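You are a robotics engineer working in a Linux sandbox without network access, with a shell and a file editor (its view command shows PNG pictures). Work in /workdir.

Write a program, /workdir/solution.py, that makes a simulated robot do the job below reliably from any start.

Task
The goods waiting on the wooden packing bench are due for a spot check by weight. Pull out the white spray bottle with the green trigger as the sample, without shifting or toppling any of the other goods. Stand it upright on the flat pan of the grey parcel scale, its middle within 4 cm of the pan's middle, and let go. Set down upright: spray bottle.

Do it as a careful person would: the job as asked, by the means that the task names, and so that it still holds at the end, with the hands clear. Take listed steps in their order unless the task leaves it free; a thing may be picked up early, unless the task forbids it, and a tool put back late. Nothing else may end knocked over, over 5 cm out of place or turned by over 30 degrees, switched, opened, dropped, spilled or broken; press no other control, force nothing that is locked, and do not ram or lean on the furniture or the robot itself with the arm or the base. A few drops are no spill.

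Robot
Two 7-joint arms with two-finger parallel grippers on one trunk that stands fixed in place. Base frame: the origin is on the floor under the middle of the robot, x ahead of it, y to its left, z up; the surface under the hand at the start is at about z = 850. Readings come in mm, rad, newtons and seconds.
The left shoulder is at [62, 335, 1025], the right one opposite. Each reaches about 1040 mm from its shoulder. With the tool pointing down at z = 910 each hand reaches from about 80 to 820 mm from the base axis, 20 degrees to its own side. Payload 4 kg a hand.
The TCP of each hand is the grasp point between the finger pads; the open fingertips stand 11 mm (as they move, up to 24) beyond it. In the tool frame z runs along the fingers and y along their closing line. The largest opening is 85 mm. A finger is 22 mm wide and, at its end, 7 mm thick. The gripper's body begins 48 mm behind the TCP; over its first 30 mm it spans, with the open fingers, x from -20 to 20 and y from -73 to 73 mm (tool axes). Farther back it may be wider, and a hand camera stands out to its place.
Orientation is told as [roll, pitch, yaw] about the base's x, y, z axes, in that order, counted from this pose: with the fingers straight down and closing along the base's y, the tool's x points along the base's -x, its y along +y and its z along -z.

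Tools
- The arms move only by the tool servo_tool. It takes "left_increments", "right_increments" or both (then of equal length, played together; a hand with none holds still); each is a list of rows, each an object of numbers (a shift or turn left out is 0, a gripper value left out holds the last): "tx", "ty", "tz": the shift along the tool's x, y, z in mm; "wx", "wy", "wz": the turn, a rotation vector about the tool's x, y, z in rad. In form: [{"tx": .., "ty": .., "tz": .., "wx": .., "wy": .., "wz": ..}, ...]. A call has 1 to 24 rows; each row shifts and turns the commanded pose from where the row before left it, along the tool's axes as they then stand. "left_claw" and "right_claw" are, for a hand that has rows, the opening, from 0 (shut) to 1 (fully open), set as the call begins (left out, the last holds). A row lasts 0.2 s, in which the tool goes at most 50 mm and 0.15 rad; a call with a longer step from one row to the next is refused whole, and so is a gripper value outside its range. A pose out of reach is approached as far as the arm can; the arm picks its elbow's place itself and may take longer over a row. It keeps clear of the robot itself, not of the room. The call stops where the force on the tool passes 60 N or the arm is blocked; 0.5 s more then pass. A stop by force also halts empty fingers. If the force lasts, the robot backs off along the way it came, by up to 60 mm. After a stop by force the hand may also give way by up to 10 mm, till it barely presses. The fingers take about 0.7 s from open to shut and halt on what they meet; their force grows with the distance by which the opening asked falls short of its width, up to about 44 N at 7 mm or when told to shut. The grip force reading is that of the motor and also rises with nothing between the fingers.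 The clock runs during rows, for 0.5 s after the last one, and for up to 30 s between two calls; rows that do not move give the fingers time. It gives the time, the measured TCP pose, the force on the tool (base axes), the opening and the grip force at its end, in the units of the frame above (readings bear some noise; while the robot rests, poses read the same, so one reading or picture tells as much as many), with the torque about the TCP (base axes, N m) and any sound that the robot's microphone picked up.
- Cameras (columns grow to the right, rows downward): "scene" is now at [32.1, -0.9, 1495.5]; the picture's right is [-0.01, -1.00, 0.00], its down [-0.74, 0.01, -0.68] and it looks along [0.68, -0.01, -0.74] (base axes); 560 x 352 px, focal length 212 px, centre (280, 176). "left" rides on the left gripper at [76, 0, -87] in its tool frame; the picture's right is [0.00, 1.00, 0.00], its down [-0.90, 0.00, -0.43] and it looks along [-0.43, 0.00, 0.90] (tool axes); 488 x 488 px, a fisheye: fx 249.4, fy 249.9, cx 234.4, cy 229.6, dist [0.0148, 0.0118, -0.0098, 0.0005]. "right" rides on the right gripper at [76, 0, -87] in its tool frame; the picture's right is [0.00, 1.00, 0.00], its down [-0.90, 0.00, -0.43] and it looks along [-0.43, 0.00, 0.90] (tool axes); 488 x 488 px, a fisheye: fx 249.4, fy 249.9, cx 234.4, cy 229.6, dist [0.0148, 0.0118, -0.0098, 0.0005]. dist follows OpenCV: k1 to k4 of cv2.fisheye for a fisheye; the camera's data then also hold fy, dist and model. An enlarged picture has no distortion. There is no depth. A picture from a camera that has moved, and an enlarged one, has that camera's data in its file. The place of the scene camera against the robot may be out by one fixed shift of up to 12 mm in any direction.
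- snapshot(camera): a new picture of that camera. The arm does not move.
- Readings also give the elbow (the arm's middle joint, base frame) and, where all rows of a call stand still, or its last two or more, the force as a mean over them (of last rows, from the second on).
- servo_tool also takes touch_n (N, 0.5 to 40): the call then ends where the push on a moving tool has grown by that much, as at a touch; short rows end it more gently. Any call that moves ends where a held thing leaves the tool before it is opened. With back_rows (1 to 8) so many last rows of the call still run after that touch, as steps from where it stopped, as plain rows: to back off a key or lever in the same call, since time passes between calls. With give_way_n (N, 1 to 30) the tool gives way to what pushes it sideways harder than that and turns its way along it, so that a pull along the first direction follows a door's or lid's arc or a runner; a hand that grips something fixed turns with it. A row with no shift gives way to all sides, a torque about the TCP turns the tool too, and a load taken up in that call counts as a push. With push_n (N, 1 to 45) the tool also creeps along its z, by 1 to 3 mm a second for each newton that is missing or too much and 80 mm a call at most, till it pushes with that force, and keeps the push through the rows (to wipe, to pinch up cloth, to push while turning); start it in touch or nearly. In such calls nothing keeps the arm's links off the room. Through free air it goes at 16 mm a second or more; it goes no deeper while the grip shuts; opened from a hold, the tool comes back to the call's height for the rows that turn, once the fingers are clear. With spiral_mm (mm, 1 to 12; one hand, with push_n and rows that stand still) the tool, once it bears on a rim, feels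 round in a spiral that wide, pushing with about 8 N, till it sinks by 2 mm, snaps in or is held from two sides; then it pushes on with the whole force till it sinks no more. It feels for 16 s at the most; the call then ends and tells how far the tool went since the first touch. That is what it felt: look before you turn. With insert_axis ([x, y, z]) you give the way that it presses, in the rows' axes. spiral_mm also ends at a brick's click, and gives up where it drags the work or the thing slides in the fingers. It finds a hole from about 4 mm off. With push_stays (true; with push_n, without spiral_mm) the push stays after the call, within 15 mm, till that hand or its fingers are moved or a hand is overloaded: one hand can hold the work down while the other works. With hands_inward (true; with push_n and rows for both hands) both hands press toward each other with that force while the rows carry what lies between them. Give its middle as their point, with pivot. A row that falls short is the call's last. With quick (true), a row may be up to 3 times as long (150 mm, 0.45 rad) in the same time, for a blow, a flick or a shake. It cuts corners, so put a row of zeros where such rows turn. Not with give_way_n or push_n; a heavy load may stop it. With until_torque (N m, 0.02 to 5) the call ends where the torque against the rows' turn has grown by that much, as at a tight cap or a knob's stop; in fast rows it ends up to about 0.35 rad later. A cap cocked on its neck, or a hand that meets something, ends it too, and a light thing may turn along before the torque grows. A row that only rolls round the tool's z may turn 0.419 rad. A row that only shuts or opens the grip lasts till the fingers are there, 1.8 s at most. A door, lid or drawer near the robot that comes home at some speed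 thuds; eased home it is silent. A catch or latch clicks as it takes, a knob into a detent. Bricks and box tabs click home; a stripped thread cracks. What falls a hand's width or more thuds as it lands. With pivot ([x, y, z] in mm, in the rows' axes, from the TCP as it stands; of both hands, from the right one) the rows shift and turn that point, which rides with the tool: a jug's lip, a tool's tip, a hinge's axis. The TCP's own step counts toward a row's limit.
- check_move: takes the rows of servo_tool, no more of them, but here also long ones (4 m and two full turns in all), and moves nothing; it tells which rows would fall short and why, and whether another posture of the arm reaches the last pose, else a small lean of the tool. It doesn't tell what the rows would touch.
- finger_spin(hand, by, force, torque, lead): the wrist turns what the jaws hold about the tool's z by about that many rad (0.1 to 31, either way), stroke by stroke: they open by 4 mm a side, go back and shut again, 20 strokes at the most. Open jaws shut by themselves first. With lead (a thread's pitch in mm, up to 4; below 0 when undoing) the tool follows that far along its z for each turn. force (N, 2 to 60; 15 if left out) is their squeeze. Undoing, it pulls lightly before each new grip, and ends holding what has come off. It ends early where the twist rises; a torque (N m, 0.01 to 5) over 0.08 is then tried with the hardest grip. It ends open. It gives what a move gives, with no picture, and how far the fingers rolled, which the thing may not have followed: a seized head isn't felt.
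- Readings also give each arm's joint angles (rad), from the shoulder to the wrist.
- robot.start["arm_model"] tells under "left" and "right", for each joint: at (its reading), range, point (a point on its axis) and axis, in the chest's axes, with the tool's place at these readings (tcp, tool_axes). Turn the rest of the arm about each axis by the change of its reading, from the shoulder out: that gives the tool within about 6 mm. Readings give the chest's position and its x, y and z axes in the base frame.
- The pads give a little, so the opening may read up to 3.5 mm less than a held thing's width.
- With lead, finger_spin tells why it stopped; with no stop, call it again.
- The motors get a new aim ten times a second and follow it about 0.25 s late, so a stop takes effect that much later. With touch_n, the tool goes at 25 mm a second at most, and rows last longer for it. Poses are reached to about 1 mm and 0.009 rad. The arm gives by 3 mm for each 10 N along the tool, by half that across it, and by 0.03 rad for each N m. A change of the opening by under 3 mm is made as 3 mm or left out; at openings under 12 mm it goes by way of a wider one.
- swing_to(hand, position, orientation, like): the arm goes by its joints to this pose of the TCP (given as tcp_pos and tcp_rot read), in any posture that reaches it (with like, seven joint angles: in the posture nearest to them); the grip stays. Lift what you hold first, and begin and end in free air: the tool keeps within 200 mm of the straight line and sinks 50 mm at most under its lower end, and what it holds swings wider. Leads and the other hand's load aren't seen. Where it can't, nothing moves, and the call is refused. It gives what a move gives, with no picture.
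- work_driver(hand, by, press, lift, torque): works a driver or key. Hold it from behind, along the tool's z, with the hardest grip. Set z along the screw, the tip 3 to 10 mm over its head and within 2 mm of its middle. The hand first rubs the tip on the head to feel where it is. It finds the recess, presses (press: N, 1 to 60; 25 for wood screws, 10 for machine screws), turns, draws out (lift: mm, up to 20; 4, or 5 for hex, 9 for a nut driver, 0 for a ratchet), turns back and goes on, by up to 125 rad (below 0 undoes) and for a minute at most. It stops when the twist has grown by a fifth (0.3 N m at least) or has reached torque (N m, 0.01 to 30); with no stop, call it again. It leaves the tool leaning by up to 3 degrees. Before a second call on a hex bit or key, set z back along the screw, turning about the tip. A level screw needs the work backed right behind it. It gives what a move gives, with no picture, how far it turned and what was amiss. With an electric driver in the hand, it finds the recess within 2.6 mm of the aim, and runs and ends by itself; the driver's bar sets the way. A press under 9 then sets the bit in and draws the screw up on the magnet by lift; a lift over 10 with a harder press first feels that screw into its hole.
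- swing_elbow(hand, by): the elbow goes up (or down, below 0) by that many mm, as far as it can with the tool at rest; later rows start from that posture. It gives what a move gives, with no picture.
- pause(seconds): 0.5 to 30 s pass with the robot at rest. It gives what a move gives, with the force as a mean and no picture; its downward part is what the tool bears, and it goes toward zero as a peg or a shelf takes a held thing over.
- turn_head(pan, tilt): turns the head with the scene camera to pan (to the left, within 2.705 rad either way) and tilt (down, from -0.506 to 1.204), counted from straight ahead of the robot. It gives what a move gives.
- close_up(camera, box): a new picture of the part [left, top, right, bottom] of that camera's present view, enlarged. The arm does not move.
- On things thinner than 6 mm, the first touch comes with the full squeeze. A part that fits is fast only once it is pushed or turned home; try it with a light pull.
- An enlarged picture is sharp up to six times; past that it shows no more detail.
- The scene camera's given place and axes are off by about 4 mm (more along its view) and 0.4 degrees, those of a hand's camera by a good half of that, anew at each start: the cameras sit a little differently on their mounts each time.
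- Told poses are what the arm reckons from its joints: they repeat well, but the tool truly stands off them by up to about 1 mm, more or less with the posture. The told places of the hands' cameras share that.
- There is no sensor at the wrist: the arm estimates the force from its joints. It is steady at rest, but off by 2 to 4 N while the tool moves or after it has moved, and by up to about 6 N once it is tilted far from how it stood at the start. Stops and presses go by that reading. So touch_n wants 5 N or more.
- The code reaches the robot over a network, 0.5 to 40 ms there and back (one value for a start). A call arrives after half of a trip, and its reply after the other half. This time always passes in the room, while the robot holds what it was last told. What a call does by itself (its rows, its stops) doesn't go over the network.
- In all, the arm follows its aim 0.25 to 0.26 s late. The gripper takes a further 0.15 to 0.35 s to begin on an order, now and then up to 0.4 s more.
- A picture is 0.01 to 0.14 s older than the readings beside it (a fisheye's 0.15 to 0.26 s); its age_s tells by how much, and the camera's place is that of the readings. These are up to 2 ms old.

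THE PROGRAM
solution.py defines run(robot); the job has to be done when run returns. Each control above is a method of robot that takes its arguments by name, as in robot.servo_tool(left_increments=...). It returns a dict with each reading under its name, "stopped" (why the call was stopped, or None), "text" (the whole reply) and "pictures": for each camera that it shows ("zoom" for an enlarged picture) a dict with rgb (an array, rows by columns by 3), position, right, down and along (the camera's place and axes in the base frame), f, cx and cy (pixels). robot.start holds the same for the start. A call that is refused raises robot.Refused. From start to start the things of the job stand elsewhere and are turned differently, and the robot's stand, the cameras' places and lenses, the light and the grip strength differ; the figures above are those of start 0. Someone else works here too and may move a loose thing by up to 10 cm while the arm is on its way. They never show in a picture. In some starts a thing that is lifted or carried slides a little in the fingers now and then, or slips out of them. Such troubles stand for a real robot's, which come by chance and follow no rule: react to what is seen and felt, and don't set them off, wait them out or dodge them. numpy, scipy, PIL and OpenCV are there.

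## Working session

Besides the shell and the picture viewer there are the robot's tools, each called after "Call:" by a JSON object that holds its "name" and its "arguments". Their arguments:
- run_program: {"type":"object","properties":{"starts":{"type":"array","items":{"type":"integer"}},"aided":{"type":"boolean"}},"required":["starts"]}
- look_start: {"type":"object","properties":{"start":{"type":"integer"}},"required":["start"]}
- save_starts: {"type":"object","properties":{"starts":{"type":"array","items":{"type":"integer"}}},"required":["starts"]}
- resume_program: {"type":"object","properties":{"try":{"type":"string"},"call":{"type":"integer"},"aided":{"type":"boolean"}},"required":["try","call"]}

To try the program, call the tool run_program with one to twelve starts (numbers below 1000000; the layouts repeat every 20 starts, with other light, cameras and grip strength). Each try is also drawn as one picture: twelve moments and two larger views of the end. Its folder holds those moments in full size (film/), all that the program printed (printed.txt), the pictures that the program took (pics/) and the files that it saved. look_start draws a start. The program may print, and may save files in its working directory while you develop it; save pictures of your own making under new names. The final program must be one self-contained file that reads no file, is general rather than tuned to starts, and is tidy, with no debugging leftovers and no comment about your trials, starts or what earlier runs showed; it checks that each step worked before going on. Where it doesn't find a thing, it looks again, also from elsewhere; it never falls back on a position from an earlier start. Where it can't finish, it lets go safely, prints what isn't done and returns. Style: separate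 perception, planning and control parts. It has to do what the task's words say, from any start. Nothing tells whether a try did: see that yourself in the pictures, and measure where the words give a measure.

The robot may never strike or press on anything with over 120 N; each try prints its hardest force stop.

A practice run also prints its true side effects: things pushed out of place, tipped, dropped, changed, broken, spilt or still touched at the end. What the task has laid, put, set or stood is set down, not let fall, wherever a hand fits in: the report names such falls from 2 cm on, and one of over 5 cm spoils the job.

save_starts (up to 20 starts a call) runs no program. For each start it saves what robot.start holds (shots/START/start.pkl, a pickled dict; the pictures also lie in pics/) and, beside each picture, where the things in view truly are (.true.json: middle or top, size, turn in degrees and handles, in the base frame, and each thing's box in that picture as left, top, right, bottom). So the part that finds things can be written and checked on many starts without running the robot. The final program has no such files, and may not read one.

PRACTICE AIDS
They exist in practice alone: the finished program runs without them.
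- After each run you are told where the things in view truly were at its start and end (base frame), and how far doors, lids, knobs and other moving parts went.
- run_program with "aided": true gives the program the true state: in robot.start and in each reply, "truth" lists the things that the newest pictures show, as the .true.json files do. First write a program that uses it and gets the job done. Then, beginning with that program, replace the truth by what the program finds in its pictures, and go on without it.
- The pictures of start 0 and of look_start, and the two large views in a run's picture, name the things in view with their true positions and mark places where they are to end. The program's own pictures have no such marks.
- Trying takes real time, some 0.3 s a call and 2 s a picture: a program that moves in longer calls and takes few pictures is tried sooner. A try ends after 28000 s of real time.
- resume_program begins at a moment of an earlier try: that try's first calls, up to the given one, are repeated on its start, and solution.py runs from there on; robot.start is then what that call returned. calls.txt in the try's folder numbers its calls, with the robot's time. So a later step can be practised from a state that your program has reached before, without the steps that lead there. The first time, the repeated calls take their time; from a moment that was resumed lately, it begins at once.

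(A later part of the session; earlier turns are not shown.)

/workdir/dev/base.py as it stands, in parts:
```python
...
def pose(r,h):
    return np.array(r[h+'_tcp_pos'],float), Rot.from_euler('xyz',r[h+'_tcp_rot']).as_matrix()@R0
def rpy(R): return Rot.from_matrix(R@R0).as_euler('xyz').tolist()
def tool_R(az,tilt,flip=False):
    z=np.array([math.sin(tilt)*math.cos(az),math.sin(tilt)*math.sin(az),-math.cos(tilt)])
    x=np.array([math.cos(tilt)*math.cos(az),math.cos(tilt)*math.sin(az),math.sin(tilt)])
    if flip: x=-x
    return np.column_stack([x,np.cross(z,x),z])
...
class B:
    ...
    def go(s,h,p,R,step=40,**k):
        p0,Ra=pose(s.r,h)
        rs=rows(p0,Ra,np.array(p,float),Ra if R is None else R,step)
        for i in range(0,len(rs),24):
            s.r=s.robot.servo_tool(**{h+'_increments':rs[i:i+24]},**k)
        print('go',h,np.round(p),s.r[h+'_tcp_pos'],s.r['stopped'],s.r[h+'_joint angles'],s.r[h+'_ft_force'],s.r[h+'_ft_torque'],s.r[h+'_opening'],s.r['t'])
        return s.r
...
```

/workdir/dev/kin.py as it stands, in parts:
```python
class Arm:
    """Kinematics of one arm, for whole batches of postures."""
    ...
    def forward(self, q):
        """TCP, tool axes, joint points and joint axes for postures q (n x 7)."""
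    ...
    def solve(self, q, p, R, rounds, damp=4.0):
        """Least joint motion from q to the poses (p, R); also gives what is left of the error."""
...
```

```bash
cd /workdir; cat > dev/plan0.py <<'EOF'
UP=np.array([0,0,1.])
HAND_BALLS=np.array([[0,0,-255,50],[0,0,-205,50],[0,0,-155,46],[0,0,-105,42],[55,0,-175,48],[76,0,-92,30],
                     [0,48,-58,28],[0,-48,-58,28],[0,48,-5,18],[0,-48,-5,18]],float)
def balls(arm,q):
    tcp,tool,pts,_=arm.forward(q)
    f=np.linspace(0,1,6)[None,:,None]
    upper=pts[:,1:2]+(pts[:,3:4]-pts[:,1:2])*f
    fore=pts[:,3:4]+(pts[:,5:6]-pts[:,3:4])*f[:,1:]
    hand=tcp[:,None]+HAND_BALLS[:,:3]@tool.transpose(0,2,1)
    return np.concatenate([upper,fore,hand],1),np.r_[[56]*6,[52]*5,HAND_BALLS[:,3]]
def box_dist(c,lo,hi):
    d=np.maximum(np.array(lo)-c,c-np.array(hi))
    return np.linalg.norm(np.maximum(d,0),axis=-1)+np.minimum(d.max(-1),0)
def clearance(arm,q,pan,other,bottle=None,nb=99):
    c,r=balls(arm,q)
    d=box_dist(c,[170,-1500,0],[1500,1500,965])
    d=np.minimum(d,box_dist(c,[pan[0]+160,pan[1]-110,0],[1500,pan[1]+110,1275]))
    d=np.minimum(d,pan[0]+220-c[...,0])
    d=np.minimum(d,box_dist(c,[-150,-70,0],[60,70,1600]))
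    oc,orr=other
    d=np.minimum(d,(np.linalg.norm(c[:,:,None]-oc,axis=-1)-orr).min(-1))
    if bottle is not None:
        db=np.hypot(np.hypot(c[...,0]-bottle[0],c[...,1]-bottle[1]),np.maximum(c[...,2]-1100,0))-62
        db[:,nb:]=999
        d=np.minimum(d,db)
    return (d-r).min(1)
def Rz(a): return Rot.from_euler('z',a).as_matrix()
def grasps(kind):
    out=[]
    if 'N' in kind:
        for phi in (-60,-45,-30,-15,0,15,30,45,60,165,180,195):
            R=tool_R(math.radians(phi),math.radians(88))
            back=6 if abs(phi)<90 else 10
            out.append((('N',phi),np.array([0,0,192.])-back*R[:,2],R))
    if 'H' in kind:
        for phi in (0,180):
            for t in (35,45,55,65):
                R=tool_R(math.radians(phi),math.radians(t))
                out.append((('H',phi,t),np.array([0,0,250.])-4*R[:,2],R))
    return out
def margin(arm,q): return np.minimum(q-arm.low,arm.high-q).min(1)
def plan(arms,qs,b,yaw,pan,kind,hands=('left','right')):
    rng=np.random.default_rng(0); res=[]
    for h in hands:
        arm=arms[h]; oh='left' if h=='right' else 'right'
        oc,orr=balls(arms[oh],qs[oh][None]); other=(oc[0],orr)
        G=grasps(kind); S=24
        gi=np.repeat(np.arange(len(G)),S)
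        Rg=np.array([Rz(yaw)@g[2] for g in G])[gi]; pg=np.array([b+Rz(yaw)@g[1] for g in G])[gi]
        q=rng.uniform([-1.5,0,-1,.8,-2.5,-1.5,-2],[1.5,.9,1,2,2.5,1.5,2],(len(gi),7))
        pre=pg-110*Rg[:,:,2]
        q,e=arm.solve(q,pre,Rg,30)
        cl=clearance(arm,q,pan,other,b,15)
        ok=(e<1)&(margin(arm,q)>.1)&(cl>0)
        q,Rg,pg,pre,gi,cl=q[ok],Rg[ok],pg[ok],pre[ok],gi[ok],cl[ok]
        if not len(q): continue
        sh=arm.points[1]; az0=math.atan2(pan[1]-sh[1],pan[0]-sh[0])
        offs=np.radians([-50,-25,0,25,50]); k=np.repeat(np.arange(len(q)),len(offs))
        q,Rg,pg,pre,gi,cl=q[k],Rg[k],pg[k],pre[k],gi[k],cl[k]; q0=q.copy()
        az=np.arctan2(Rg[:,1,2],Rg[:,0,2])
        turn=(az0+np.tile(offs,len(k)//len(offs))-az+np.pi)%(2*np.pi)-np.pi
        mg=margin(arm,q); err=np.zeros(len(q)); trav=np.zeros(len(q))
        lift=(pan[2]-b[2])+30
        def step(p,R,bt=None):
            nonlocal q,mg,err,cl,trav
            q1,e=arm.solve(q,p,R,3); trav=np.maximum(trav,np.abs(q1-q).max(1)); q=q1
            mg=np.minimum(mg,margin(arm,q)); err=np.maximum(err,e); cl=np.minimum(cl,clearance(arm,q,pan,other,bt,15))
        for t in (.33,.67,1): step(pre+(pg-pre)*t,Rg,b)
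        for t in (.33,.67,1): step(pg+UP*lift*t,Rg)
        for t in np.linspace(0,1,16)[1:]:
            Z=Rz(turn*t); foot=b+(pan+UP*30-b-UP*lift)*t+UP*lift
            p=foot+np.einsum('nij,nj->ni',Z,pg-b); R=Z@Rg
            step(p,R)
        step(p-UP*40,R)
        for t in (.5,1): step(p-UP*30-R[:,:,2]*110*t,R)
        score=np.minimum(mg,.5)*2+np.minimum(cl,50)/50-np.abs(turn)*.1-np.maximum(trav-.2,0)*2-np.abs(q0-qs[h]).sum(1)*.03
        score[(err>2)|(cl<0)|(mg<.08)]=-99
        for g in range(len(G)):
            m=np.where(gi==g)[0]
            if len(m):
                i=m[score[m].argmax()]
                if score[i]>-99: res.append(dict(score=score[i],hand=h,name=G[g][0],q=q0[i],pre=pre[i],p=pg[i],R=Rg[i],turn=turn[i],mg=mg[i],cl=cl[i],trav=trav[i]))
    return sorted(res,key=lambda r:-r['score'])
PARK=np.array([-0.55,-0.15,0,1.35,0,1.5,2.0])
EOF
cat > dev/t2.py <<'EOF'
for f in ('base','kin','plan0'): exec(open(f'dev/{f}.py').read())
import json,time
np.set_printoptions(precision=2,suppress=True,linewidth=200)
for s in range(20):
    d=pickle.load(open(f'shots/{s}/start.pkl','rb')); T={}
    for c in ['scene','left','right']:
        for t in json.load(open(f'shots/{s}/pics/000_{c}.true.json'))['things']: T[t['name']]=t
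    arms={h:Arm(d,h) for h in ('left','right')}
    if s==0: print(arms['left'].forward(PARK[None])[0],arms['left'].forward(PARK[None])[2])
    b=np.array(T['spray bottle']['centre'])-[0,0,135]; yaw=math.radians(T['spray bottle']['yaw']+180); pan=np.array(T['parcel scale pan']['top'])
    t=time.time(); r=plan(arms,{h:PARK for h in arms},b,yaw,pan,'NH')
    print(s,b,round(math.degrees(yaw)),pan,round(time.time()-t,1))
    for kind in 'NH':
        for x in [x for x in r if x['name'][0]==kind][:1]: print('    ',x['hand'],x['name'],len([x for x in r if x['name'][0]==kind]),'s%.2f mg%.2f cl%.0f turn%.0f trav%.2f'%(x['score'],x['mg'],x['cl'],math.degrees(x['turn']),x['trav']),x['q'])
EOF
python3 dev/t2.py
```

```text
[[ 369.82  518.09 1274.83]] [[[  60.17  329.89  896.3 ]
  [  57.38  334.42 1024.7 ]
  [  27.18  323.46 1232.76]
  [   3.74  301.56 1440.69]
  [ 172.67  397.65 1516.26]
  [ 256.92  449.16 1554.64]
  [ 318.04  486.41 1403.32]]]
0 [302. 164. 850.] 272 [ 675. -150.  955.] 1.9
     left ('N', -30) 6 s0.91 mg0.47 cl7 turn30 trav0.11 [-1.04  1.19 -1.13  1.68 -0.33  1.58  2.02]
     right ('H', 180, 55) 7 s0.94 mg0.58 cl5 turn-25 trav0.16 [-0.19  0.01 -0.71  1.89 -1.04  0.99  1.59]
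1 [567.  96. 850.] 355 [ 675. -200.  955.] 1.8
     right ('N', 0) 11 s0.78 mg0.49 cl7 turn-33 trav0.12 [ 1.33  0.8  -0.1   1.77 -1.48 -1.55  0.58]
     right ('H', 0, 45) 7 s0.88 mg0.65 cl5 turn-8 trav0.18 [ 1.25  0.45  0.2   1.14  0.66  1.28 -1.28]
2 [221. 168. 850.] 260 [ 625. -150.  955.] 1.4
     left ('N', -30) 5 s0.76 mg0.40 cl7 turn39 trav0.12 [-0.99  1.16 -1.12  1.77 -0.29  1.64  2.06]
     right ('H', 180, 35) 8 s0.91 mg0.60 cl5 turn-37 trav0.17 [ 0.3  -0.07 -0.76  1.62 -0.28  1.01  0.41]
3 [511. 168. 850.] 151 [ 725. -100.  955.] 1.1
     right ('N', -45) 3 s0.97 mg0.56 cl7 turn-36 trav0.10 [ 0.01  0.98 -0.27  1.35 -1.31  1.49  2.29]
     left ('H', 180, 45) 3 s0.79 mg0.45 cl5 turn-4 trav0.23 [ 0.74 -0.35  0.41  1.97 -0.01  0.73  0.21]
4 [267.  99. 850.] 324 [ 625. -200.  955.] 1.3
     right ('N', 165) 3 s0.99 mg0.60 cl11 turn-66 trav0.11 [-0.2   0.94 -0.66  1.7  -0.88  1.44  2.36]
     right ('H', 180, 65) 6 s0.83 mg0.50 cl5 turn-81 trav0.14 [-0.15  1.13 -1.61  1.16  0.06  1.54  1.33]
5 [573. 171. 850.] 354 [ 675. -100.  955.] 1.9
     left ('N', -60) 11 s0.85 mg0.54 cl7 turn6 trav0.14 [-0.82  0.75 -0.32  1.97  1.83 -1.42 -0.48]
     left ('H', 0, 45) 5 s0.94 mg0.53 cl5 turn-4 trav0.20 [-0.14 -0.16 -0.54  1.84  0.23  0.7  -0.44]
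6 [309. 153. 850.] 217 [ 675. -200.  955.] 0.6
     left ('N', 30) 3 s0.98 mg0.50 cl7 turn22 trav0.14 [-1.09  1.15 -1.1   1.76 -0.38  1.49  2.07]
     right ('H', 180, 35) 1 s0.87 mg0.55 cl3 turn0 trav0.16 [ 0.48  0.17 -1.1   1.47  0.66  1.23 -1.01]
7 [320. 201. 850.] 82 [ 675. -150.  955.] 1.7
     left ('N', 165) 7 s1.02 mg0.49 cl11 turn25 trav0.12 [-1.2   1.55 -1.6   1.62  0.01  1.55  1.54]
     right ('H', 0, 55) 7 s0.94 mg0.55 cl5 turn-15 trav0.17 [-0.06 -0.02 -0.75  1.92 -1.03  0.71  1.37]
8 [294. 259. 850.] 65 [ 625. -100.  955.] 1.2
     right ('N', 60) 6 s0.91 mg0.83 cl7 turn-52 trav0.12 [-0.11  1.33 -1.28  1.5  -0.45  0.88  1.88]
     right ('H', 0, 35) 9 s0.92 mg0.56 cl5 turn-17 trav0.17 [ 1.05  0.19 -0.22  1.35  0.14  0.99 -0.16]
9 [336. 252. 850.] 287 [ 675. -100.  955.] 2.1
     right ('N', 195) 7 s1.00 mg0.94 cl11 turn-51 trav0.12 [-0.11  1.23 -1.1   1.45 -0.65  1.    2.02]
     right ('H', 180, 65) 7 s0.93 mg0.50 cl5 turn-36 trav0.14 [ 0.39  0.4  -0.16  1.62 -1.19  1.16  1.89]
10 [439.  85. 850.] 129 [ 675. -200.  955.] 1.3
     right ('N', -15) 4 s0.95 mg0.66 cl7 turn-52 trav0.11 [-0.34  1.07 -0.75  1.44 -0.84  1.38  2.18]
     left ('H', 180, 55) 6 s0.62 mg0.32 cl5 turn-15 trav0.20 [-0.7  -0.37 -0.33  2.16 -1.12  1.23  1.62]
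11 [418. 144. 850.] 349 [ 725. -200.  955.] 0.9
     left ('N', -60) 1 s0.10 mg0.13 cl7 turn7 trav0.19 [-1.02  0.66 -0.32  2.31  2.04 -1.45 -0.26]
     right ('H', 0, 45) 4 s0.45 mg0.30 cl4 turn-3 trav0.19 [ 1.35  0.56 -0.21  0.96  0.9   1.71 -1.63]
12 [308. 233. 850.] 176 [ 675. -100.  955.] 1.0
     right ('N', -45) 4 s0.92 mg0.55 cl7 turn-60 trav0.10 [ 0.18  1.03 -0.49  1.32 -1.06  1.49  2.22]
     left ('H', 180, 45) 2 s0.36 mg0.22 cl5 turn-6 trav0.21 [ 0.15 -0.87 -0.3   2.06  0.04  1.17 -0.37]
13 [436. 128. 850.] 219 [ 725. -200.  955.] 1.3
     left ('N', 45) 4 s0.96 mg0.62 cl7 turn32 trav0.17 [-1.1   1.17 -1.12  1.73 -0.51  1.25  2.06]
     right ('H', 180, 45) 6 s0.92 mg0.80 cl5 turn-3 trav0.14 [ 0.5   0.   -0.57  1.72  0.42  0.72 -0.61]
14 [425.  66. 850.] 352 [ 675. -200.  955.] 0.6
     right ('H', 0, 45) 3 s0.83 mg0.49 cl3 turn-5 trav0.15 [ 1.27  0.32 -0.21  1.33  0.85  1.55 -1.66]
15 [415. 241. 850.] 85 [ 725. -100.  955.] 1.8
     left ('N', 180) 9 s1.07 mg0.59 cl11 turn12 trav0.12 [-1.33  1.37 -1.36  1.57 -0.2   1.45  1.78]
     right ('H', 0, 55) 7 s0.94 mg0.53 cl5 turn-15 trav0.16 [ 0.11  0.29 -0.65  1.62 -0.77  0.7   1.26]
16 [363. 244. 850.] 229 [ 675. -100.  955.] 0.8
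     left ('N', 30) 4 s0.92 mg0.47 cl7 turn16 trav0.11 [-1.3   1.23 -1.18  1.61 -0.31  1.58  1.96]
     right ('H', 180, 35) 5 s0.93 mg0.51 cl5 turn-3 trav0.18 [ 1.07  0.25 -0.2   1.28  0.31  1.06 -0.47]
17 [298. 177. 850.] 231 [ 675. -100.  955.] 0.6
     left ('N', 15) 4 s0.95 mg0.51 cl7 turn29 trav0.13 [-1.2   1.44 -1.48  1.73 -0.09  1.46  1.68]
     right ('H', 180, 35) 4 s0.93 mg0.51 cl5 turn-5 trav0.18 [ 1.03  0.05 -0.29  1.52  0.3   1.03 -0.51]
18 [234. 116. 850.] 58 [ 625. -200.  955.] 1.2
     left ('N', 165) 5 s1.00 mg0.49 cl11 turn43 trav0.12 [-0.82  1.47 -1.5   1.66 -0.06  1.55  1.65]
     left ('H', 180, 65) 3 s0.85 mg0.49 cl5 turn53 trav0.17 [-1.14  0.88 -1.63  1.76 -0.26  1.49  1.62]
19 [268. 176. 850.] 333 [ 625. -200.  955.] 1.0
     right ('N', 165) 2 s0.98 mg0.57 cl11 turn-75 trav0.11 [ 0.02  1.09 -0.75  1.36 -0.79  1.47  2.14]
     left ('H', 0, 45) 4 s0.28 mg0.19 cl5 turn-17 trav0.21 [ 0.3  -0.93 -0.12  2.09 -0.15  1.19  0.05]
```

```bash
cd /workdir; sed -i 's/other,b,15)/other,b,14)/; s/other,bt,15)/other,bt,14)/' dev/plan0.py; cat > dev/run0.py <<'EOF'
def route(arm,qa,qb,free):
    rng=np.random.default_rng(1); f=np.linspace(0,1,15)[None,:,None]
    best=None
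    for spread in (.3,.6,1.):
        via=np.clip((qa+qb)/2+rng.normal(0,spread,(150,7)),arm.low+.1,arm.high-.1); via[0]=(qa+qb)/2
        Q=np.concatenate([qa+(via[:,None]-qa)*f,via[:,None]+(qb-via[:,None])*f],1)
        c=free(Q.reshape(-1,7)).reshape(len(via),-1)
        need=np.minimum(40,np.minimum(c[0,0]-2+np.arange(30)*6,c[0,-1]-2+np.arange(30)[::-1]*6))
        ok=(c>=need).all(1)
        if ok.any():
            L=np.linalg.norm(via-qa,axis=1)+np.linalg.norm(via-qb,axis=1); L[~ok]=99
            i=L.argmin(); return [qb] if i==0 else [via[i],qb]
def run(robot):
    np.set_printoptions(precision=2,suppress=True,linewidth=200)
    b=B(robot); arms={h:Arm(robot.start,h) for h in ('left','right')}
    T={}
    def see(r):
        seen={t['name']:t for t in r.get('truth') or []}; T.update(seen); return seen
    see(robot.start)
    Q=lambda h: np.array(b.r[h+'_joint angles'])
    def swing(h,q):
        q0=Q(h); n=math.ceil(np.abs(q-q0).max()/1.2)
        for i in range(1,n+1):
            qi=q0+(q-q0)*i/n
            p,R,_,_=arms[h].forward(qi[None])
            b.r=robot.swing_to(hand=h,position=p[0].tolist(),orientation=rpy(R[0]),like=qi.tolist())
            print('swing',h,b.r['t'],b.r['stopped'],np.abs(Q(h)-qi).max().round(2))
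    def look(tag,cam='scene'):
        r=robot.snapshot(camera=cam); s=see(r).get('spray bottle')
        if s:
            p,R=pose(b.r,H) if H else (0,np.eye(3))
            print('  ##',tag,r['t'],s['centre'],s['yaw'],s['tilt'],s['foot_top_z'],'in hand',R.T@(np.array(s['centre'])-p))
        else: print('  ##',tag,'unseen')
    H=None
    p,R=pose(b.r,'left'); b.go('left',[p[0]-20,p[1]+30,1260],None)
    for h in arms: swing(h,PARK)
    look('parked')
    def bottle(): return np.array(T['spray bottle']['centre'])-[0,0,135]-3.5*Rz(math.radians(T['spray bottle']['yaw']+180))[:,0], math.radians(T['spray bottle']['yaw']+180)
    pan=np.array(T['parcel scale pan']['top'])
    for attempt in range(3):
        c,yaw=bottle()
        r=plan(arms,{h:Q(h) for h in arms},c,yaw,pan,KIND,(H,) if H else ('left','right'))
        if not r: r=plan(arms,{h:Q(h) for h in arms},c,yaw,pan,'NH',(H,) if H else ('left','right'))
        g=r[0]; H=h=g['hand']; print('PLAN',{k:v for k,v in g.items() if k!='R'})
        oh='left' if h=='right' else 'right'; oc,orr=balls(arms[oh],Q(oh)[None])
        for q in route(arms[h],Q(h),g['q'],lambda q:clearance(arms[h],q,pan,(oc[0],orr),c)): swing(h,q)
        look('pre',h)
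        if np.linalg.norm(bottle()[0]-c)<5: break
        print('MOVED')
    b.go(h,(g['p']+g['pre'])/2,g['R'],25); look('half',h)
    if np.linalg.norm(bottle()[0]-c)>5: print('MOVED late'); return
    b.go(h,g['p'],g['R'],15); look('at',h); f0=np.array(b.r[h+'_ft_force'])
    b.r=robot.servo_tool(**{h+'_increments':[{}]*6,h+'_claw':0}); print('closed',b.r[h+'_opening'],b.r[h+'_finger_force'],b.r[h+'_ft_force']); look('closed',h)
    lift=pan[2]-c[2]+30
    for z in (15,lift):
        b.go(h,g['p']+UP*z,g['R'],15); look('lift',h); print(b.r['text'].split('\n')[0],[l for l in b.r['text'].split('\n') if 'ound' in l])
        if b.r[h+'_opening']<10: look('lost'); print(b.r['text']); return
    for t in (.25,.5,.75,1):
        Z=Rz(g['turn']*t); p=c+(pan+UP*30-c-UP*lift)*t+UP*lift+Z@(g['p']-c); R=Z@g['R']
        b.go(h,p,R,25); look('carry',h)
        if b.r[h+'_opening']<10: look('lost'); print(b.r['text']); return
    b.go(h,p-UP*45,R,5,touch_n=6); look('down',h)
    b.r=robot.servo_tool(**{h+'_increments':[{}]*6,h+'_claw':1})
    p,R=pose(b.r,h); b.go(h,p-R[:,2]*110,R,20); look('end',h); look('end')
EOF
(cat dev/base.py dev/kin.py dev/plan0.py dev/run0.py; echo "KIND='N'") > solution.py
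```

```text
(no output)
```

Call:
{"name": "run_program", "arguments": {"starts": [0,1], "aided": true}}

```text
start 0: the program crashed; ended at 8 s after 4 calls; force stops 0; side effects: none; picture: runs/003_start0/film.png
truly, at the start (base frame, mm): spray bottle middle [302.0, 164.0, 985.0], turned 92.0 degrees; parcel scale pan top [675.0, -150.0, 955.0], turned -90.0 degrees; spray bottle trigger middle [303.0, 128.0, 1075.0], turned to -0.0 degrees (shut 0.0, open 20.0); parcel scale tare button middle [456.0, -210.0, 914.0], slid to -0.0 (shut 0.0, open 2.0); glue stick middle [340.0, 40.0, 898.0], turned -90.0 degrees; packing tape roll middle [340.0, -80.0, 874.0], turned -90.0 degrees; label roll middle [340.0, 330.0, 902.0], turned -90.0 degrees; print key middle [622.0, 225.0, 951.0], slid to -0.0 (shut 0.0, open 2.0); printer power key middle [622.0, 335.0, 951.0], slid to -0.0 (shut 0.0, open 2.0); parcel scale middle [655.0, -150.0, 1060.0], turned -90.0 degrees; pick-up card middle [380.0, -420.0, 850.0], turned -86.0 degrees; rubber stamp middle [540.0, -400.0, 889.0], turned -82.0 degrees
truly, at the end (base frame, mm): spray bottle middle [302.0, 164.0, 985.0], turned 92.0 degrees; parcel scale pan top [675.0, -150.0, 955.0], turned -90.0 degrees; unlabelled parcel middle [370.0, 482.0, 885.0], turned -90.0 degrees; label roll middle [340.0, 330.0, 902.0], turned -90.0 degrees; marker pen middle [480.0, -570.0, 859.0], turned -10.0 degrees; pick-up card middle [380.0, -420.0, 850.0], turned -86.0 degrees; sponge middle [520.0, 600.0, 866.0]; spray bottle trigger middle [303.0, 128.0, 1075.0], turned to -0.0 degrees (shut 0.0, open 20.0); rubber stamp middle [540.0, -400.0, 889.0], turned -82.0 degrees
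truly, parts that move: spray bottle trigger turns from 0 (shut) to 20 (open) degrees: -0 at the start, -0 to -0 on the way, -0 at the end; parcel scale tare button slides from 0 (shut) to 2 (open) mm: -0 at the start, -0 to -0 on the way, -0 at the end; print key slides from 0 (shut) to 2 (open) mm: -0 at the start, -0 to -0 on the way, -0 at the end; printer power key slides from 0 (shut) to 2 (open) mm: -0 at the start, -0 to -0 on the way, -0 at the end
go left [ 319.  192. 1260.] [318.9, 191.9, 1260.1] None [0.417, 0.012, -0.07, 1.152, 0.0, 1.976, 2.656] [0.5, -1.3, 0.5] [0.17, 0.2, 0.02] 85.2 1.5
swing left 4.6 None 0.04
swing right 8.0 None 0.04
Traceback (most recent call last):
  File "solution.py", line 204, in run
    look('parked')
    ~~~~^^^^^^^^^^
  File "solution.py", line 199, in look
    print('  ##',tag,r['t'],s['centre'],s['yaw'],s['tilt'],s['foot_top_z'],'in hand',R.T@(np.array(s['centre'])-p))
                     ~^^^^^
KeyError: 't'

start 1: the program crashed; ended at 8 s after 4 calls; force stops 0; side effects: none; picture: runs/003_start1/film.png
truly, at the start (base frame, mm): spray bottle middle [567.0, 96.0, 985.0], turned 175.0 degrees; parcel scale pan top [675.0, -200.0, 955.0], turned -90.0 degrees; glue stick middle [340.0, -10.0, 898.0], turned -90.0 degrees; parcel scale tare button middle [456.0, -260.0, 914.0], slid to -0.0 (shut 0.0, open 2.0); packing tape roll middle [340.0, -130.0, 874.0], turned -90.0 degrees; label roll middle [340.0, 280.0, 902.0], turned -90.0 degrees; print key middle [622.0, 175.0, 951.0], slid to -0.0 (shut 0.0, open 2.0); printer power key middle [622.0, 285.0, 951.0], slid to -0.0 (shut 0.0, open 2.0); parcel scale middle [655.0, -200.0, 1060.0], turned -90.0 degrees
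truly, at the end (base frame, mm): spray bottle middle [567.0, 96.0, 985.0], turned 175.0 degrees; parcel scale pan top [675.0, -200.0, 955.0], turned -90.0 degrees; unlabelled parcel middle [370.0, 432.0, 885.0], turned -90.0 degrees; pick-up card middle [380.0, -470.0, 850.0], turned -86.0 degrees; sponge middle [520.0, 550.0, 866.0]; rubber stamp middle [540.0, -450.0, 889.0], turned -82.0 degrees; marker pen middle [480.0, -620.0, 859.0], turned -10.0 degrees; label roll middle [340.0, 280.0, 902.0], turned -90.0 degrees
truly, parts that move: parcel scale tare button slides from 0 (shut) to 2 (open) mm: -0 at the start, -0 to -0 on the way, -0 at the end; print key slides from 0 (shut) to 2 (open) mm: -0 at the start, -0 to -0 on the way, -0 at the end; printer power key slides from 0 (shut) to 2 (open) mm: -0 at the start, -0 to -0 on the way, -0 at the end
go left [ 346.  114. 1260.] [346.9, 113.9, 1260.0] None [0.599, 0.173, -0.058, 0.97, 0.01, 1.995, 2.491] [1.4, 0.4, 0.7] [-0.37, 0.25, -0.17] 85.2 0.9
swing left 4.6 None 0.01
swing right 8.0 None 0.02
Traceback (most recent call last):
  File "solution.py", line 204, in run
    look('parked')
    ~~~~^^^^^^^^^^
  File "solution.py", line 199, in look
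    print('  ##',tag,r['t'],s['centre'],s['yaw'],s['tilt'],s['foot_top_z'],'in hand',R.T@(np.array(s['centre'])-p))
                     ~^^^^^
KeyError: 't'
```

```bash
cd /workdir; sed -i "s/tag,r\['t'\]/tag,b.r['t']/" dev/run0.py; (cat dev/base.py dev/kin.py dev/plan0.py dev/run0.py; echo "KIND='N'") > solution.py
```

```text
(no output)
```

Call:
{"name": "run_program", "arguments": {"starts": [0,1], "aided": true}}

```text
start 0: the program ran to its end; ended at 36 s after 31 calls; force stops 0; side effects: none; picture: runs/004_start0/film.png
truly, at the start (base frame, mm): spray bottle middle [302.0, 164.0, 985.0], turned 92.0 degrees; parcel scale pan top [675.0, -150.0, 955.0], turned -90.0 degrees; spray bottle trigger middle [303.0, 128.0, 1075.0], turned to -0.0 degrees (shut 0.0, open 20.0); parcel scale tare button middle [456.0, -210.0, 914.0], slid to -0.0 (shut 0.0, open 2.0); glue stick middle [340.0, 40.0, 898.0], turned -90.0 degrees; packing tape roll middle [340.0, -80.0, 874.0], turned -90.0 degrees; label roll middle [340.0, 330.0, 902.0], turned -90.0 degrees; print key middle [622.0, 225.0, 951.0], slid to -0.0 (shut 0.0, open 2.0); printer power key middle [622.0, 335.0, 951.0], slid to -0.0 (shut 0.0, open 2.0); parcel scale middle [655.0, -150.0, 1060.0], turned -90.0 degrees; pick-up card middle [380.0, -420.0, 850.0], turned -86.0 degrees; rubber stamp middle [540.0, -400.0, 889.0], turned -82.0 degrees
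truly, at the end (base frame, mm): spray bottle middle [678.0, -153.0, 1090.0], turned 122.0 degrees; parcel scale pan top [675.0, -150.0, 955.0], turned -90.0 degrees; spray bottle trigger middle [697.0, -184.0, 1180.0], turned to -0.0 degrees (shut 0.0, open 20.0); parcel scale middle [655.0, -150.0, 1060.0], turned -90.0 degrees; parcel scale tare button middle [456.0, -210.0, 914.0], slid to -0.0 (shut 0.0, open 2.0); printer lid middle [721.0, 280.0, 958.0], turned to -0.0 degrees (shut 0.0, open 100.0); label printer middle [656.0, 280.0, 900.0], turned -90.0 degrees; label printer cord middle [863.0, 231.0, 897.0]; glue stick middle [340.0, 40.0, 898.0], turned -90.0 degrees; marker pen middle [480.0, -570.0, 859.0], turned -10.0 degrees; packing tape roll middle [340.0, -80.0, 874.0], turned -90.0 degrees; pick-up card middle [380.0, -420.0, 850.0], turned -86.0 degrees; rubber stamp middle [540.0, -400.0, 889.0], turned -82.0 degrees
truly, parts that move: spray bottle trigger turns from 0 (shut) to 20 (open) degrees: -0 at the start, -0 to -0 on the way, -0 at the end; parcel scale tare button slides from 0 (shut) to 2 (open) mm: -0 at the start, -0 to -0 on the way, -0 at the end; print key slides from 0 (shut) to 2 (open) mm: -0 at the start, -0 to -0 on the way, -0 at the end; printer power key slides from 0 (shut) to 2 (open) mm: -0 at the start, -0 to -0 on the way, -0 at the end; printer lid turns from 0 (shut) to 100 (open) degrees: -0 at the start, -0 to -0 on the way, -0 at the end; ink pad lid turns from 0 (shut) to 170 (open) degrees: 170 at the start, 170 to 170 on the way, 170 at the end
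.17, 0.04, 0.39] 85.2 17.1
  ## at 17.1 [302.0, 164.0, 985.0] 92.0 0 [850.0, 1120.0] in hand [-57.31  -1.99  11.01]
closed 30.0 44.3 [0.9, 0.1, 4.2]
  ## closed 19.8 [302.0, 164.0, 985.0] 92.0 0 [850.0, 1120.0] in hand [-57.37  -1.87  11.31]
go left [ 305.  173. 1057.] [305.0, 173.5, 1056.2] None [-0.993, 1.134, -1.203, 1.967, -0.424, 1.265, 2.066] [0.7, -0.5, -5.0] [0.19, 0.05, 0.13] 30.0 20.5
  ## lift 20.5 [302.0, 165.0, 998.0] 92.0 0 [863.0, 1134.0] in hand [-57.81  -1.26  11.16]
t: 20.5 []
go left [ 305.  173. 1177.] [304.7, 173.5, 1177.5] None [-1.072, 0.939, -1.396, 1.868, -0.599, 1.414, 1.885] [0.3, -0.2, -6.4] [-0.12, 0.25, 0.27] 30.0 22.8
  ## lift 22.8 [302.0, 165.0, 1120.0] 92.0 1 [984.0, 1255.0] in hand [-57.19  -1.37  10.64]
t: 22.8 []
go left [ 397.   94. 1177.] [398.2, 92.3, 1176.4] None [-0.82, 0.962, -1.325, 1.721, -0.667, 1.208, 1.862] [0.4, -0.8, -4.3] [0.28, -0.02, 0.18] 30.0 24.3
  ## carry 24.3 [396.0, 83.0, 1119.0] 99.0 0 [983.0, 1254.0] in hand [-57.03  -1.42  11.46]
go left [ 490.   15. 1177.] [489.4, 15.6, 1177.5] None [-0.599, 0.995, -1.262, 1.546, -0.71, 1.026, 1.833] [-1.7, -0.6, -4.6] [0.24, 0.19, 0.39] 30.0 26.0
  ## carry 26.0 [489.0, 6.0, 1120.0] 107.0 0 [985.0, 1255.0] in hand [-57.13  -1.84  11.44]
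go left [ 582.  -65. 1177.] [582.5, -65.1, 1176.3] None [-0.354, 1.051, -1.185, 1.302, -0.719, 0.892, 1.777] [-0.5, 0.8, -5.4] [0.22, 0.27, 0.19] 30.0 27.6
  ## carry 27.6 [583.0, -74.0, 1119.0] 114.0 0 [983.0, 1254.0] in hand [-56.98  -1.52  10.68]
go left [ 675. -144. 1177.] [674.1, -144.0, 1177.8] None [-0.101, 1.121, -1.089, 0.974, -0.695, 0.815, 1.681] [1.1, 0.1, -4.6] [0.33, 0.37, 0.0] 30.0 29.3
  ## carry 29.3 [676.0, -153.0, 1120.0] 122.0 1 [985.0, 1256.0] in hand [-57.5   -1.67  10.77]
go left [ 675. -144. 1132.] [675.5, -143.5, 1148.2] stopped in row 9 (left hand): the force on the tool changed by as much as was asked; the commanded pose now lies on the row's line, as far along as the tool got [-0.112, 1.164, -1.1, 1.005, -0.693, 0.794, 1.737] [0.2, -1.8, -0.3] [0.29, 0.37, 0.17] 30.0 31.7
  ## down 31.7 [677.0, -152.0, 1090.0] 122.0 0 [955.0, 1225.0] in hand [-57.89  -1.21  10.44]
go left [ 672.  -34. 1152.] [671.1, -33.6, 1152.2] None [-0.333, 1.126, -1.122, 1.121, -0.679, 0.911, 1.749] [-0.4, 0.8, 3.1] [0.29, 0.34, 0.12] 85.2 36.3
  ## end 36.3 [678.0, -153.0, 1090.0] 122.0 0 [955.0, 1225.0] in hand [-57.16  -3.46 122.04]
  ## end 36.3 [678.0, -153.0, 1090.0] 122.0 0 [955.0, 1225.0] in hand [-57.16  -3.46 122.04]

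start 1: the program ran to its end; ended at 42 s after 33 calls; force stops 0; side effects: none; picture: runs/004_start1/film.png
truly, at the start (base frame, mm): spray bottle middle [567.0, 96.0, 985.0], turned 175.0 degrees; parcel scale pan top [675.0, -200.0, 955.0], turned -90.0 degrees; glue stick middle [340.0, -10.0, 898.0], turned -90.0 degrees; parcel scale tare button middle [456.0, -260.0, 914.0], slid to -0.0 (shut 0.0, open 2.0); packing tape roll middle [340.0, -130.0, 874.0], turned -90.0 degrees; label roll middle [340.0, 280.0, 902.0], turned -90.0 degrees; print key middle [622.0, 175.0, 951.0], slid to -0.0 (shut 0.0, open 2.0); printer power key middle [622.0, 285.0, 951.0], slid to -0.0 (shut 0.0, open 2.0); parcel scale middle [655.0, -200.0, 1060.0], turned -90.0 degrees
truly, at the end (base frame, mm): spray bottle middle [678.0, -201.0, 1090.0], turned 174.0 degrees; parcel scale pan top [675.0, -200.0, 955.0], turned -90.0 degrees; spray bottle trigger middle [714.0, -205.0, 1180.0], turned to -0.0 degrees (shut 0.0, open 20.0); parcel scale middle [655.0, -200.0, 1060.0], turned -90.0 degrees; parcel scale tare button middle [456.0, -260.0, 914.0], slid to -0.0 (shut 0.0, open 2.0); label printer plug middle [896.0, 170.0, 1050.0], turned -90.0 degrees; printer lid middle [721.0, 230.0, 958.0], turned to -0.0 degrees (shut 0.0, open 100.0); glue stick middle [340.0, -10.0, 898.0], turned -90.0 degrees; packing tape roll middle [340.0, -130.0, 874.0], turned -90.0 degrees; label printer middle [656.0, 230.0, 900.0], turned -90.0 degrees; pick-up card middle [380.0, -470.0, 850.0], turned -86.0 degrees; rubber stamp middle [540.0, -450.0, 889.0], turned -82.0 degrees; marker pen middle [480.0, -620.0, 859.0], turned -10.0 degrees
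truly, parts that move: parcel scale tare button slides from 0 (shut) to 2 (open) mm: -0 at the start, -0 to -0 on the way, -0 at the end; print key slides from 0 (shut) to 2 (open) mm: -0 at the start, -0 to -0 on the way, -0 at the end; printer power key slides from 0 (shut) to 2 (open) mm: -0 at the start, -0 to -0 on the way, -0 at the end; printer lid turns from 0 (shut) to 100 (open) degrees: -0 at the start, -0 to -0 on the way, -0 at the end; spray bottle trigger turns from 0 (shut) to 20 (open) degrees: -0 at the start, -0 to -0 on the way, -0 at the end; ink pad lid turns from 0 (shut) to 170 (open) degrees: 170 at the start, 170 to 170 on the way, 170 at the end
21.9 [567.0, 96.0, 985.0] 175.0 0 [850.0, 1120.0] in hand [-56.78  -2.68   9.34]
closed 30.4 35.0 [-0.1, -0.6, -1.4]
  ## closed 24.6 [567.0, 96.0, 985.0] 175.0 0 [850.0, 1120.0] in hand [-56.87  -3.09   9.61]
go left [ 561.  102. 1057.] [561.8, 103.0, 1056.4] None [-0.663, 0.822, -0.759, 2.082, 1.419, -0.93, -0.26] [0.3, -0.2, -10.5] [-0.2, -0.07, -0.24] 30.4 25.7
  ## lift 25.7 [567.0, 97.0, 999.0] 175.0 1 [864.0, 1134.0] in hand [-57.09  -2.38   9.62]
t: 25.7 []
go left [ 561.  102. 1177.] [560.2, 101.9, 1177.8] None [-0.757, 0.539, -0.864, 1.979, 1.511, -0.946, -0.677] [1.6, -0.8, -10.7] [-0.14, -0.25, -0.19] 30.4 28.0
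  ## lift 28.0 [566.0, 96.0, 1121.0] 175.0 1 [985.0, 1256.0] in hand [-56.55  -2.46   9.52]
t: 28.0 []
go left [ 589.   28. 1177.] [588.6, 27.6, 1176.8] None [-0.543, 0.597, -0.871, 1.895, 1.372, -0.787, -0.609] [1.0, 0.1, -9.5] [-0.3, -0.05, -0.32] 30.4 29.3
  ## carry 29.3 [594.0, 21.0, 1119.0] 175.0 1 [984.0, 1255.0] in hand [-57.47  -2.25  10.26]
go left [ 617.  -46. 1177.] [616.4, -47.0, 1177.3] None [-0.333, 0.668, -0.86, 1.766, 1.257, -0.651, -0.541] [1.5, -1.4, -10.8] [-0.26, -0.09, -0.19] 30.4 30.8
  ## carry 30.8 [622.0, -53.0, 1120.0] 174.0 0 [985.0, 1255.0] in hand [-56.99  -2.7    9.77]
go left [ 645. -120. 1177.] [644.6, -120.1, 1177.0] None [-0.145, 0.759, -0.841, 1.585, 1.234, -0.532, -0.532] [0.2, 0.1, -10.5] [-0.32, -0.14, -0.16] 30.4 32.9
  ## carry 32.9 [650.0, -126.0, 1120.0] 173.0 0 [984.0, 1255.0] in hand [-56.67  -2.5    9.78]
go left [ 673. -195. 1177.] [672.9, -194.1, 1176.9] None [0.04, 0.855, -0.819, 1.375, 1.22, -0.415, -0.538] [0.5, -0.7, -9.6] [-0.1, -0.01, -0.14] 30.4 34.2
  ## carry 34.2 [678.0, -201.0, 1120.0] 174.0 1 [984.0, 1255.0] in hand [-56.57  -1.99  10.35]
go left [ 673. -195. 1132.] [672.1, -195.0, 1147.3] stopped in row 9 (left hand): the force on the tool changed by as much as was asked; the commanded pose now lies on the row's line, as far along as the tool got [0.051, 0.894, -0.787, 1.408, 1.145, -0.473, -0.428] [1.2, -0.3, -5.3] [0.11, -0.05, -0.08] 30.4 36.5
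  ## down 36.5 [678.0, -201.0, 1090.0] 174.0 0 [955.0, 1225.0] in hand [-57.05  -2.88   9.57]
go left [ 629.  -94. 1151.] [627.9, -93.5, 1150.8] None [-0.197, 0.754, -0.82, 1.707, 1.157, -0.623, -0.414] [2.3, -0.4, -1.2] [-0.13, -0.17, -0.28] 85.2 41.5
  ## end 41.5 [678.0, -201.0, 1090.0] 174.0 0 [955.0, 1225.0] in hand [-56.88  -2.51 120.51]
  ## end 41.5 [678.0, -201.0, 1090.0] 174.0 0 [955.0, 1225.0] in hand [-56.88  -2.51 120.51]
```

View /workdir/runs/004_start0/film.png

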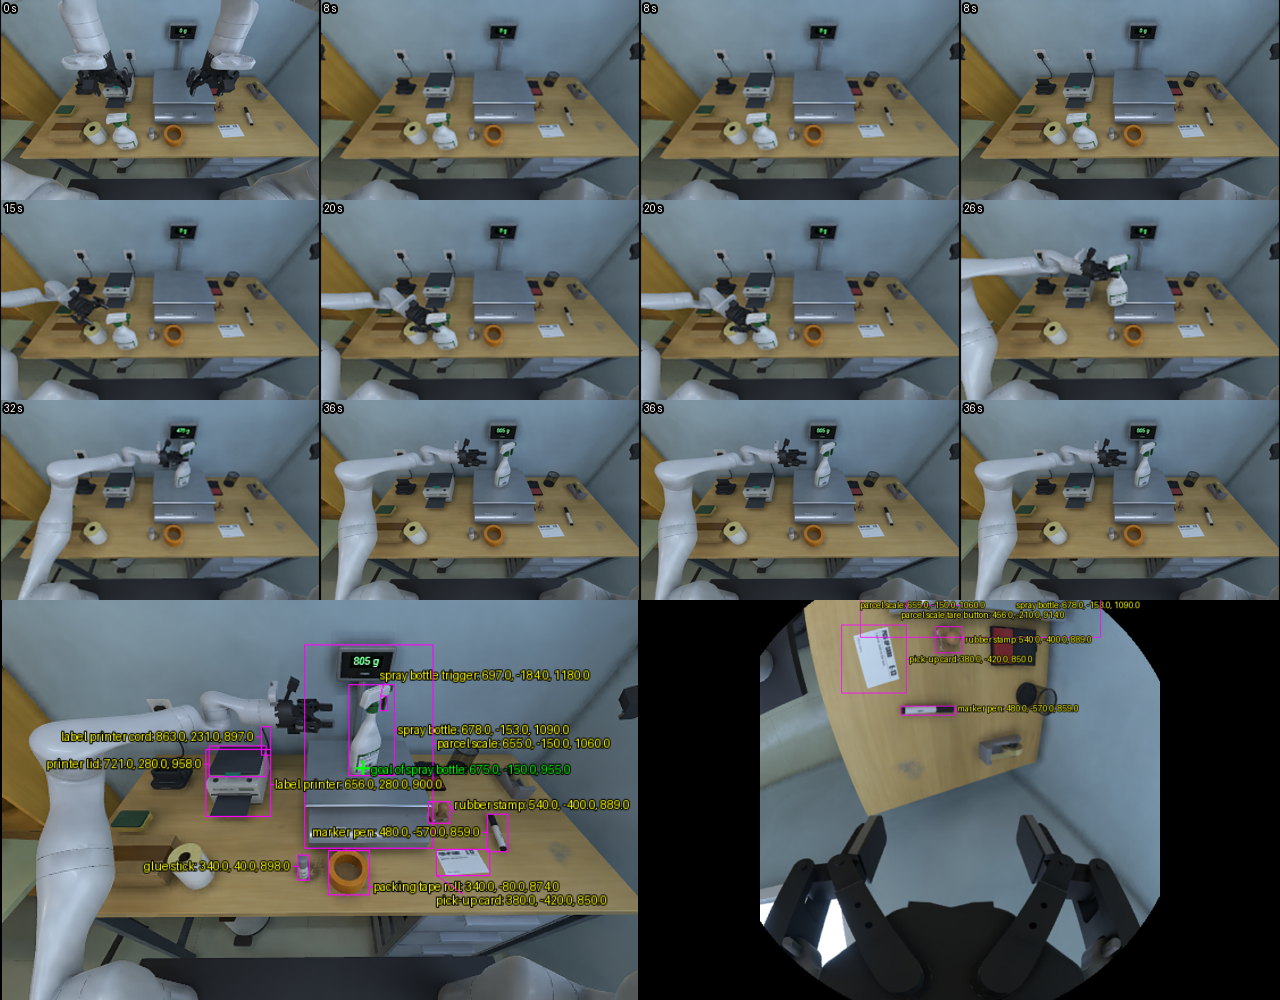

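```bash
cd /workdir; cat > dev/quiet.py <<'EOF'
import builtins
_log=open('log.txt','w')
def print(*a,**k): builtins.print(*a,file=_log,flush=True)
EOF
(cat dev/quiet.py dev/base.py dev/kin.py dev/plan0.py dev/run0.py; echo "KIND='N'") > solution.py
```

```text
(no output)
```

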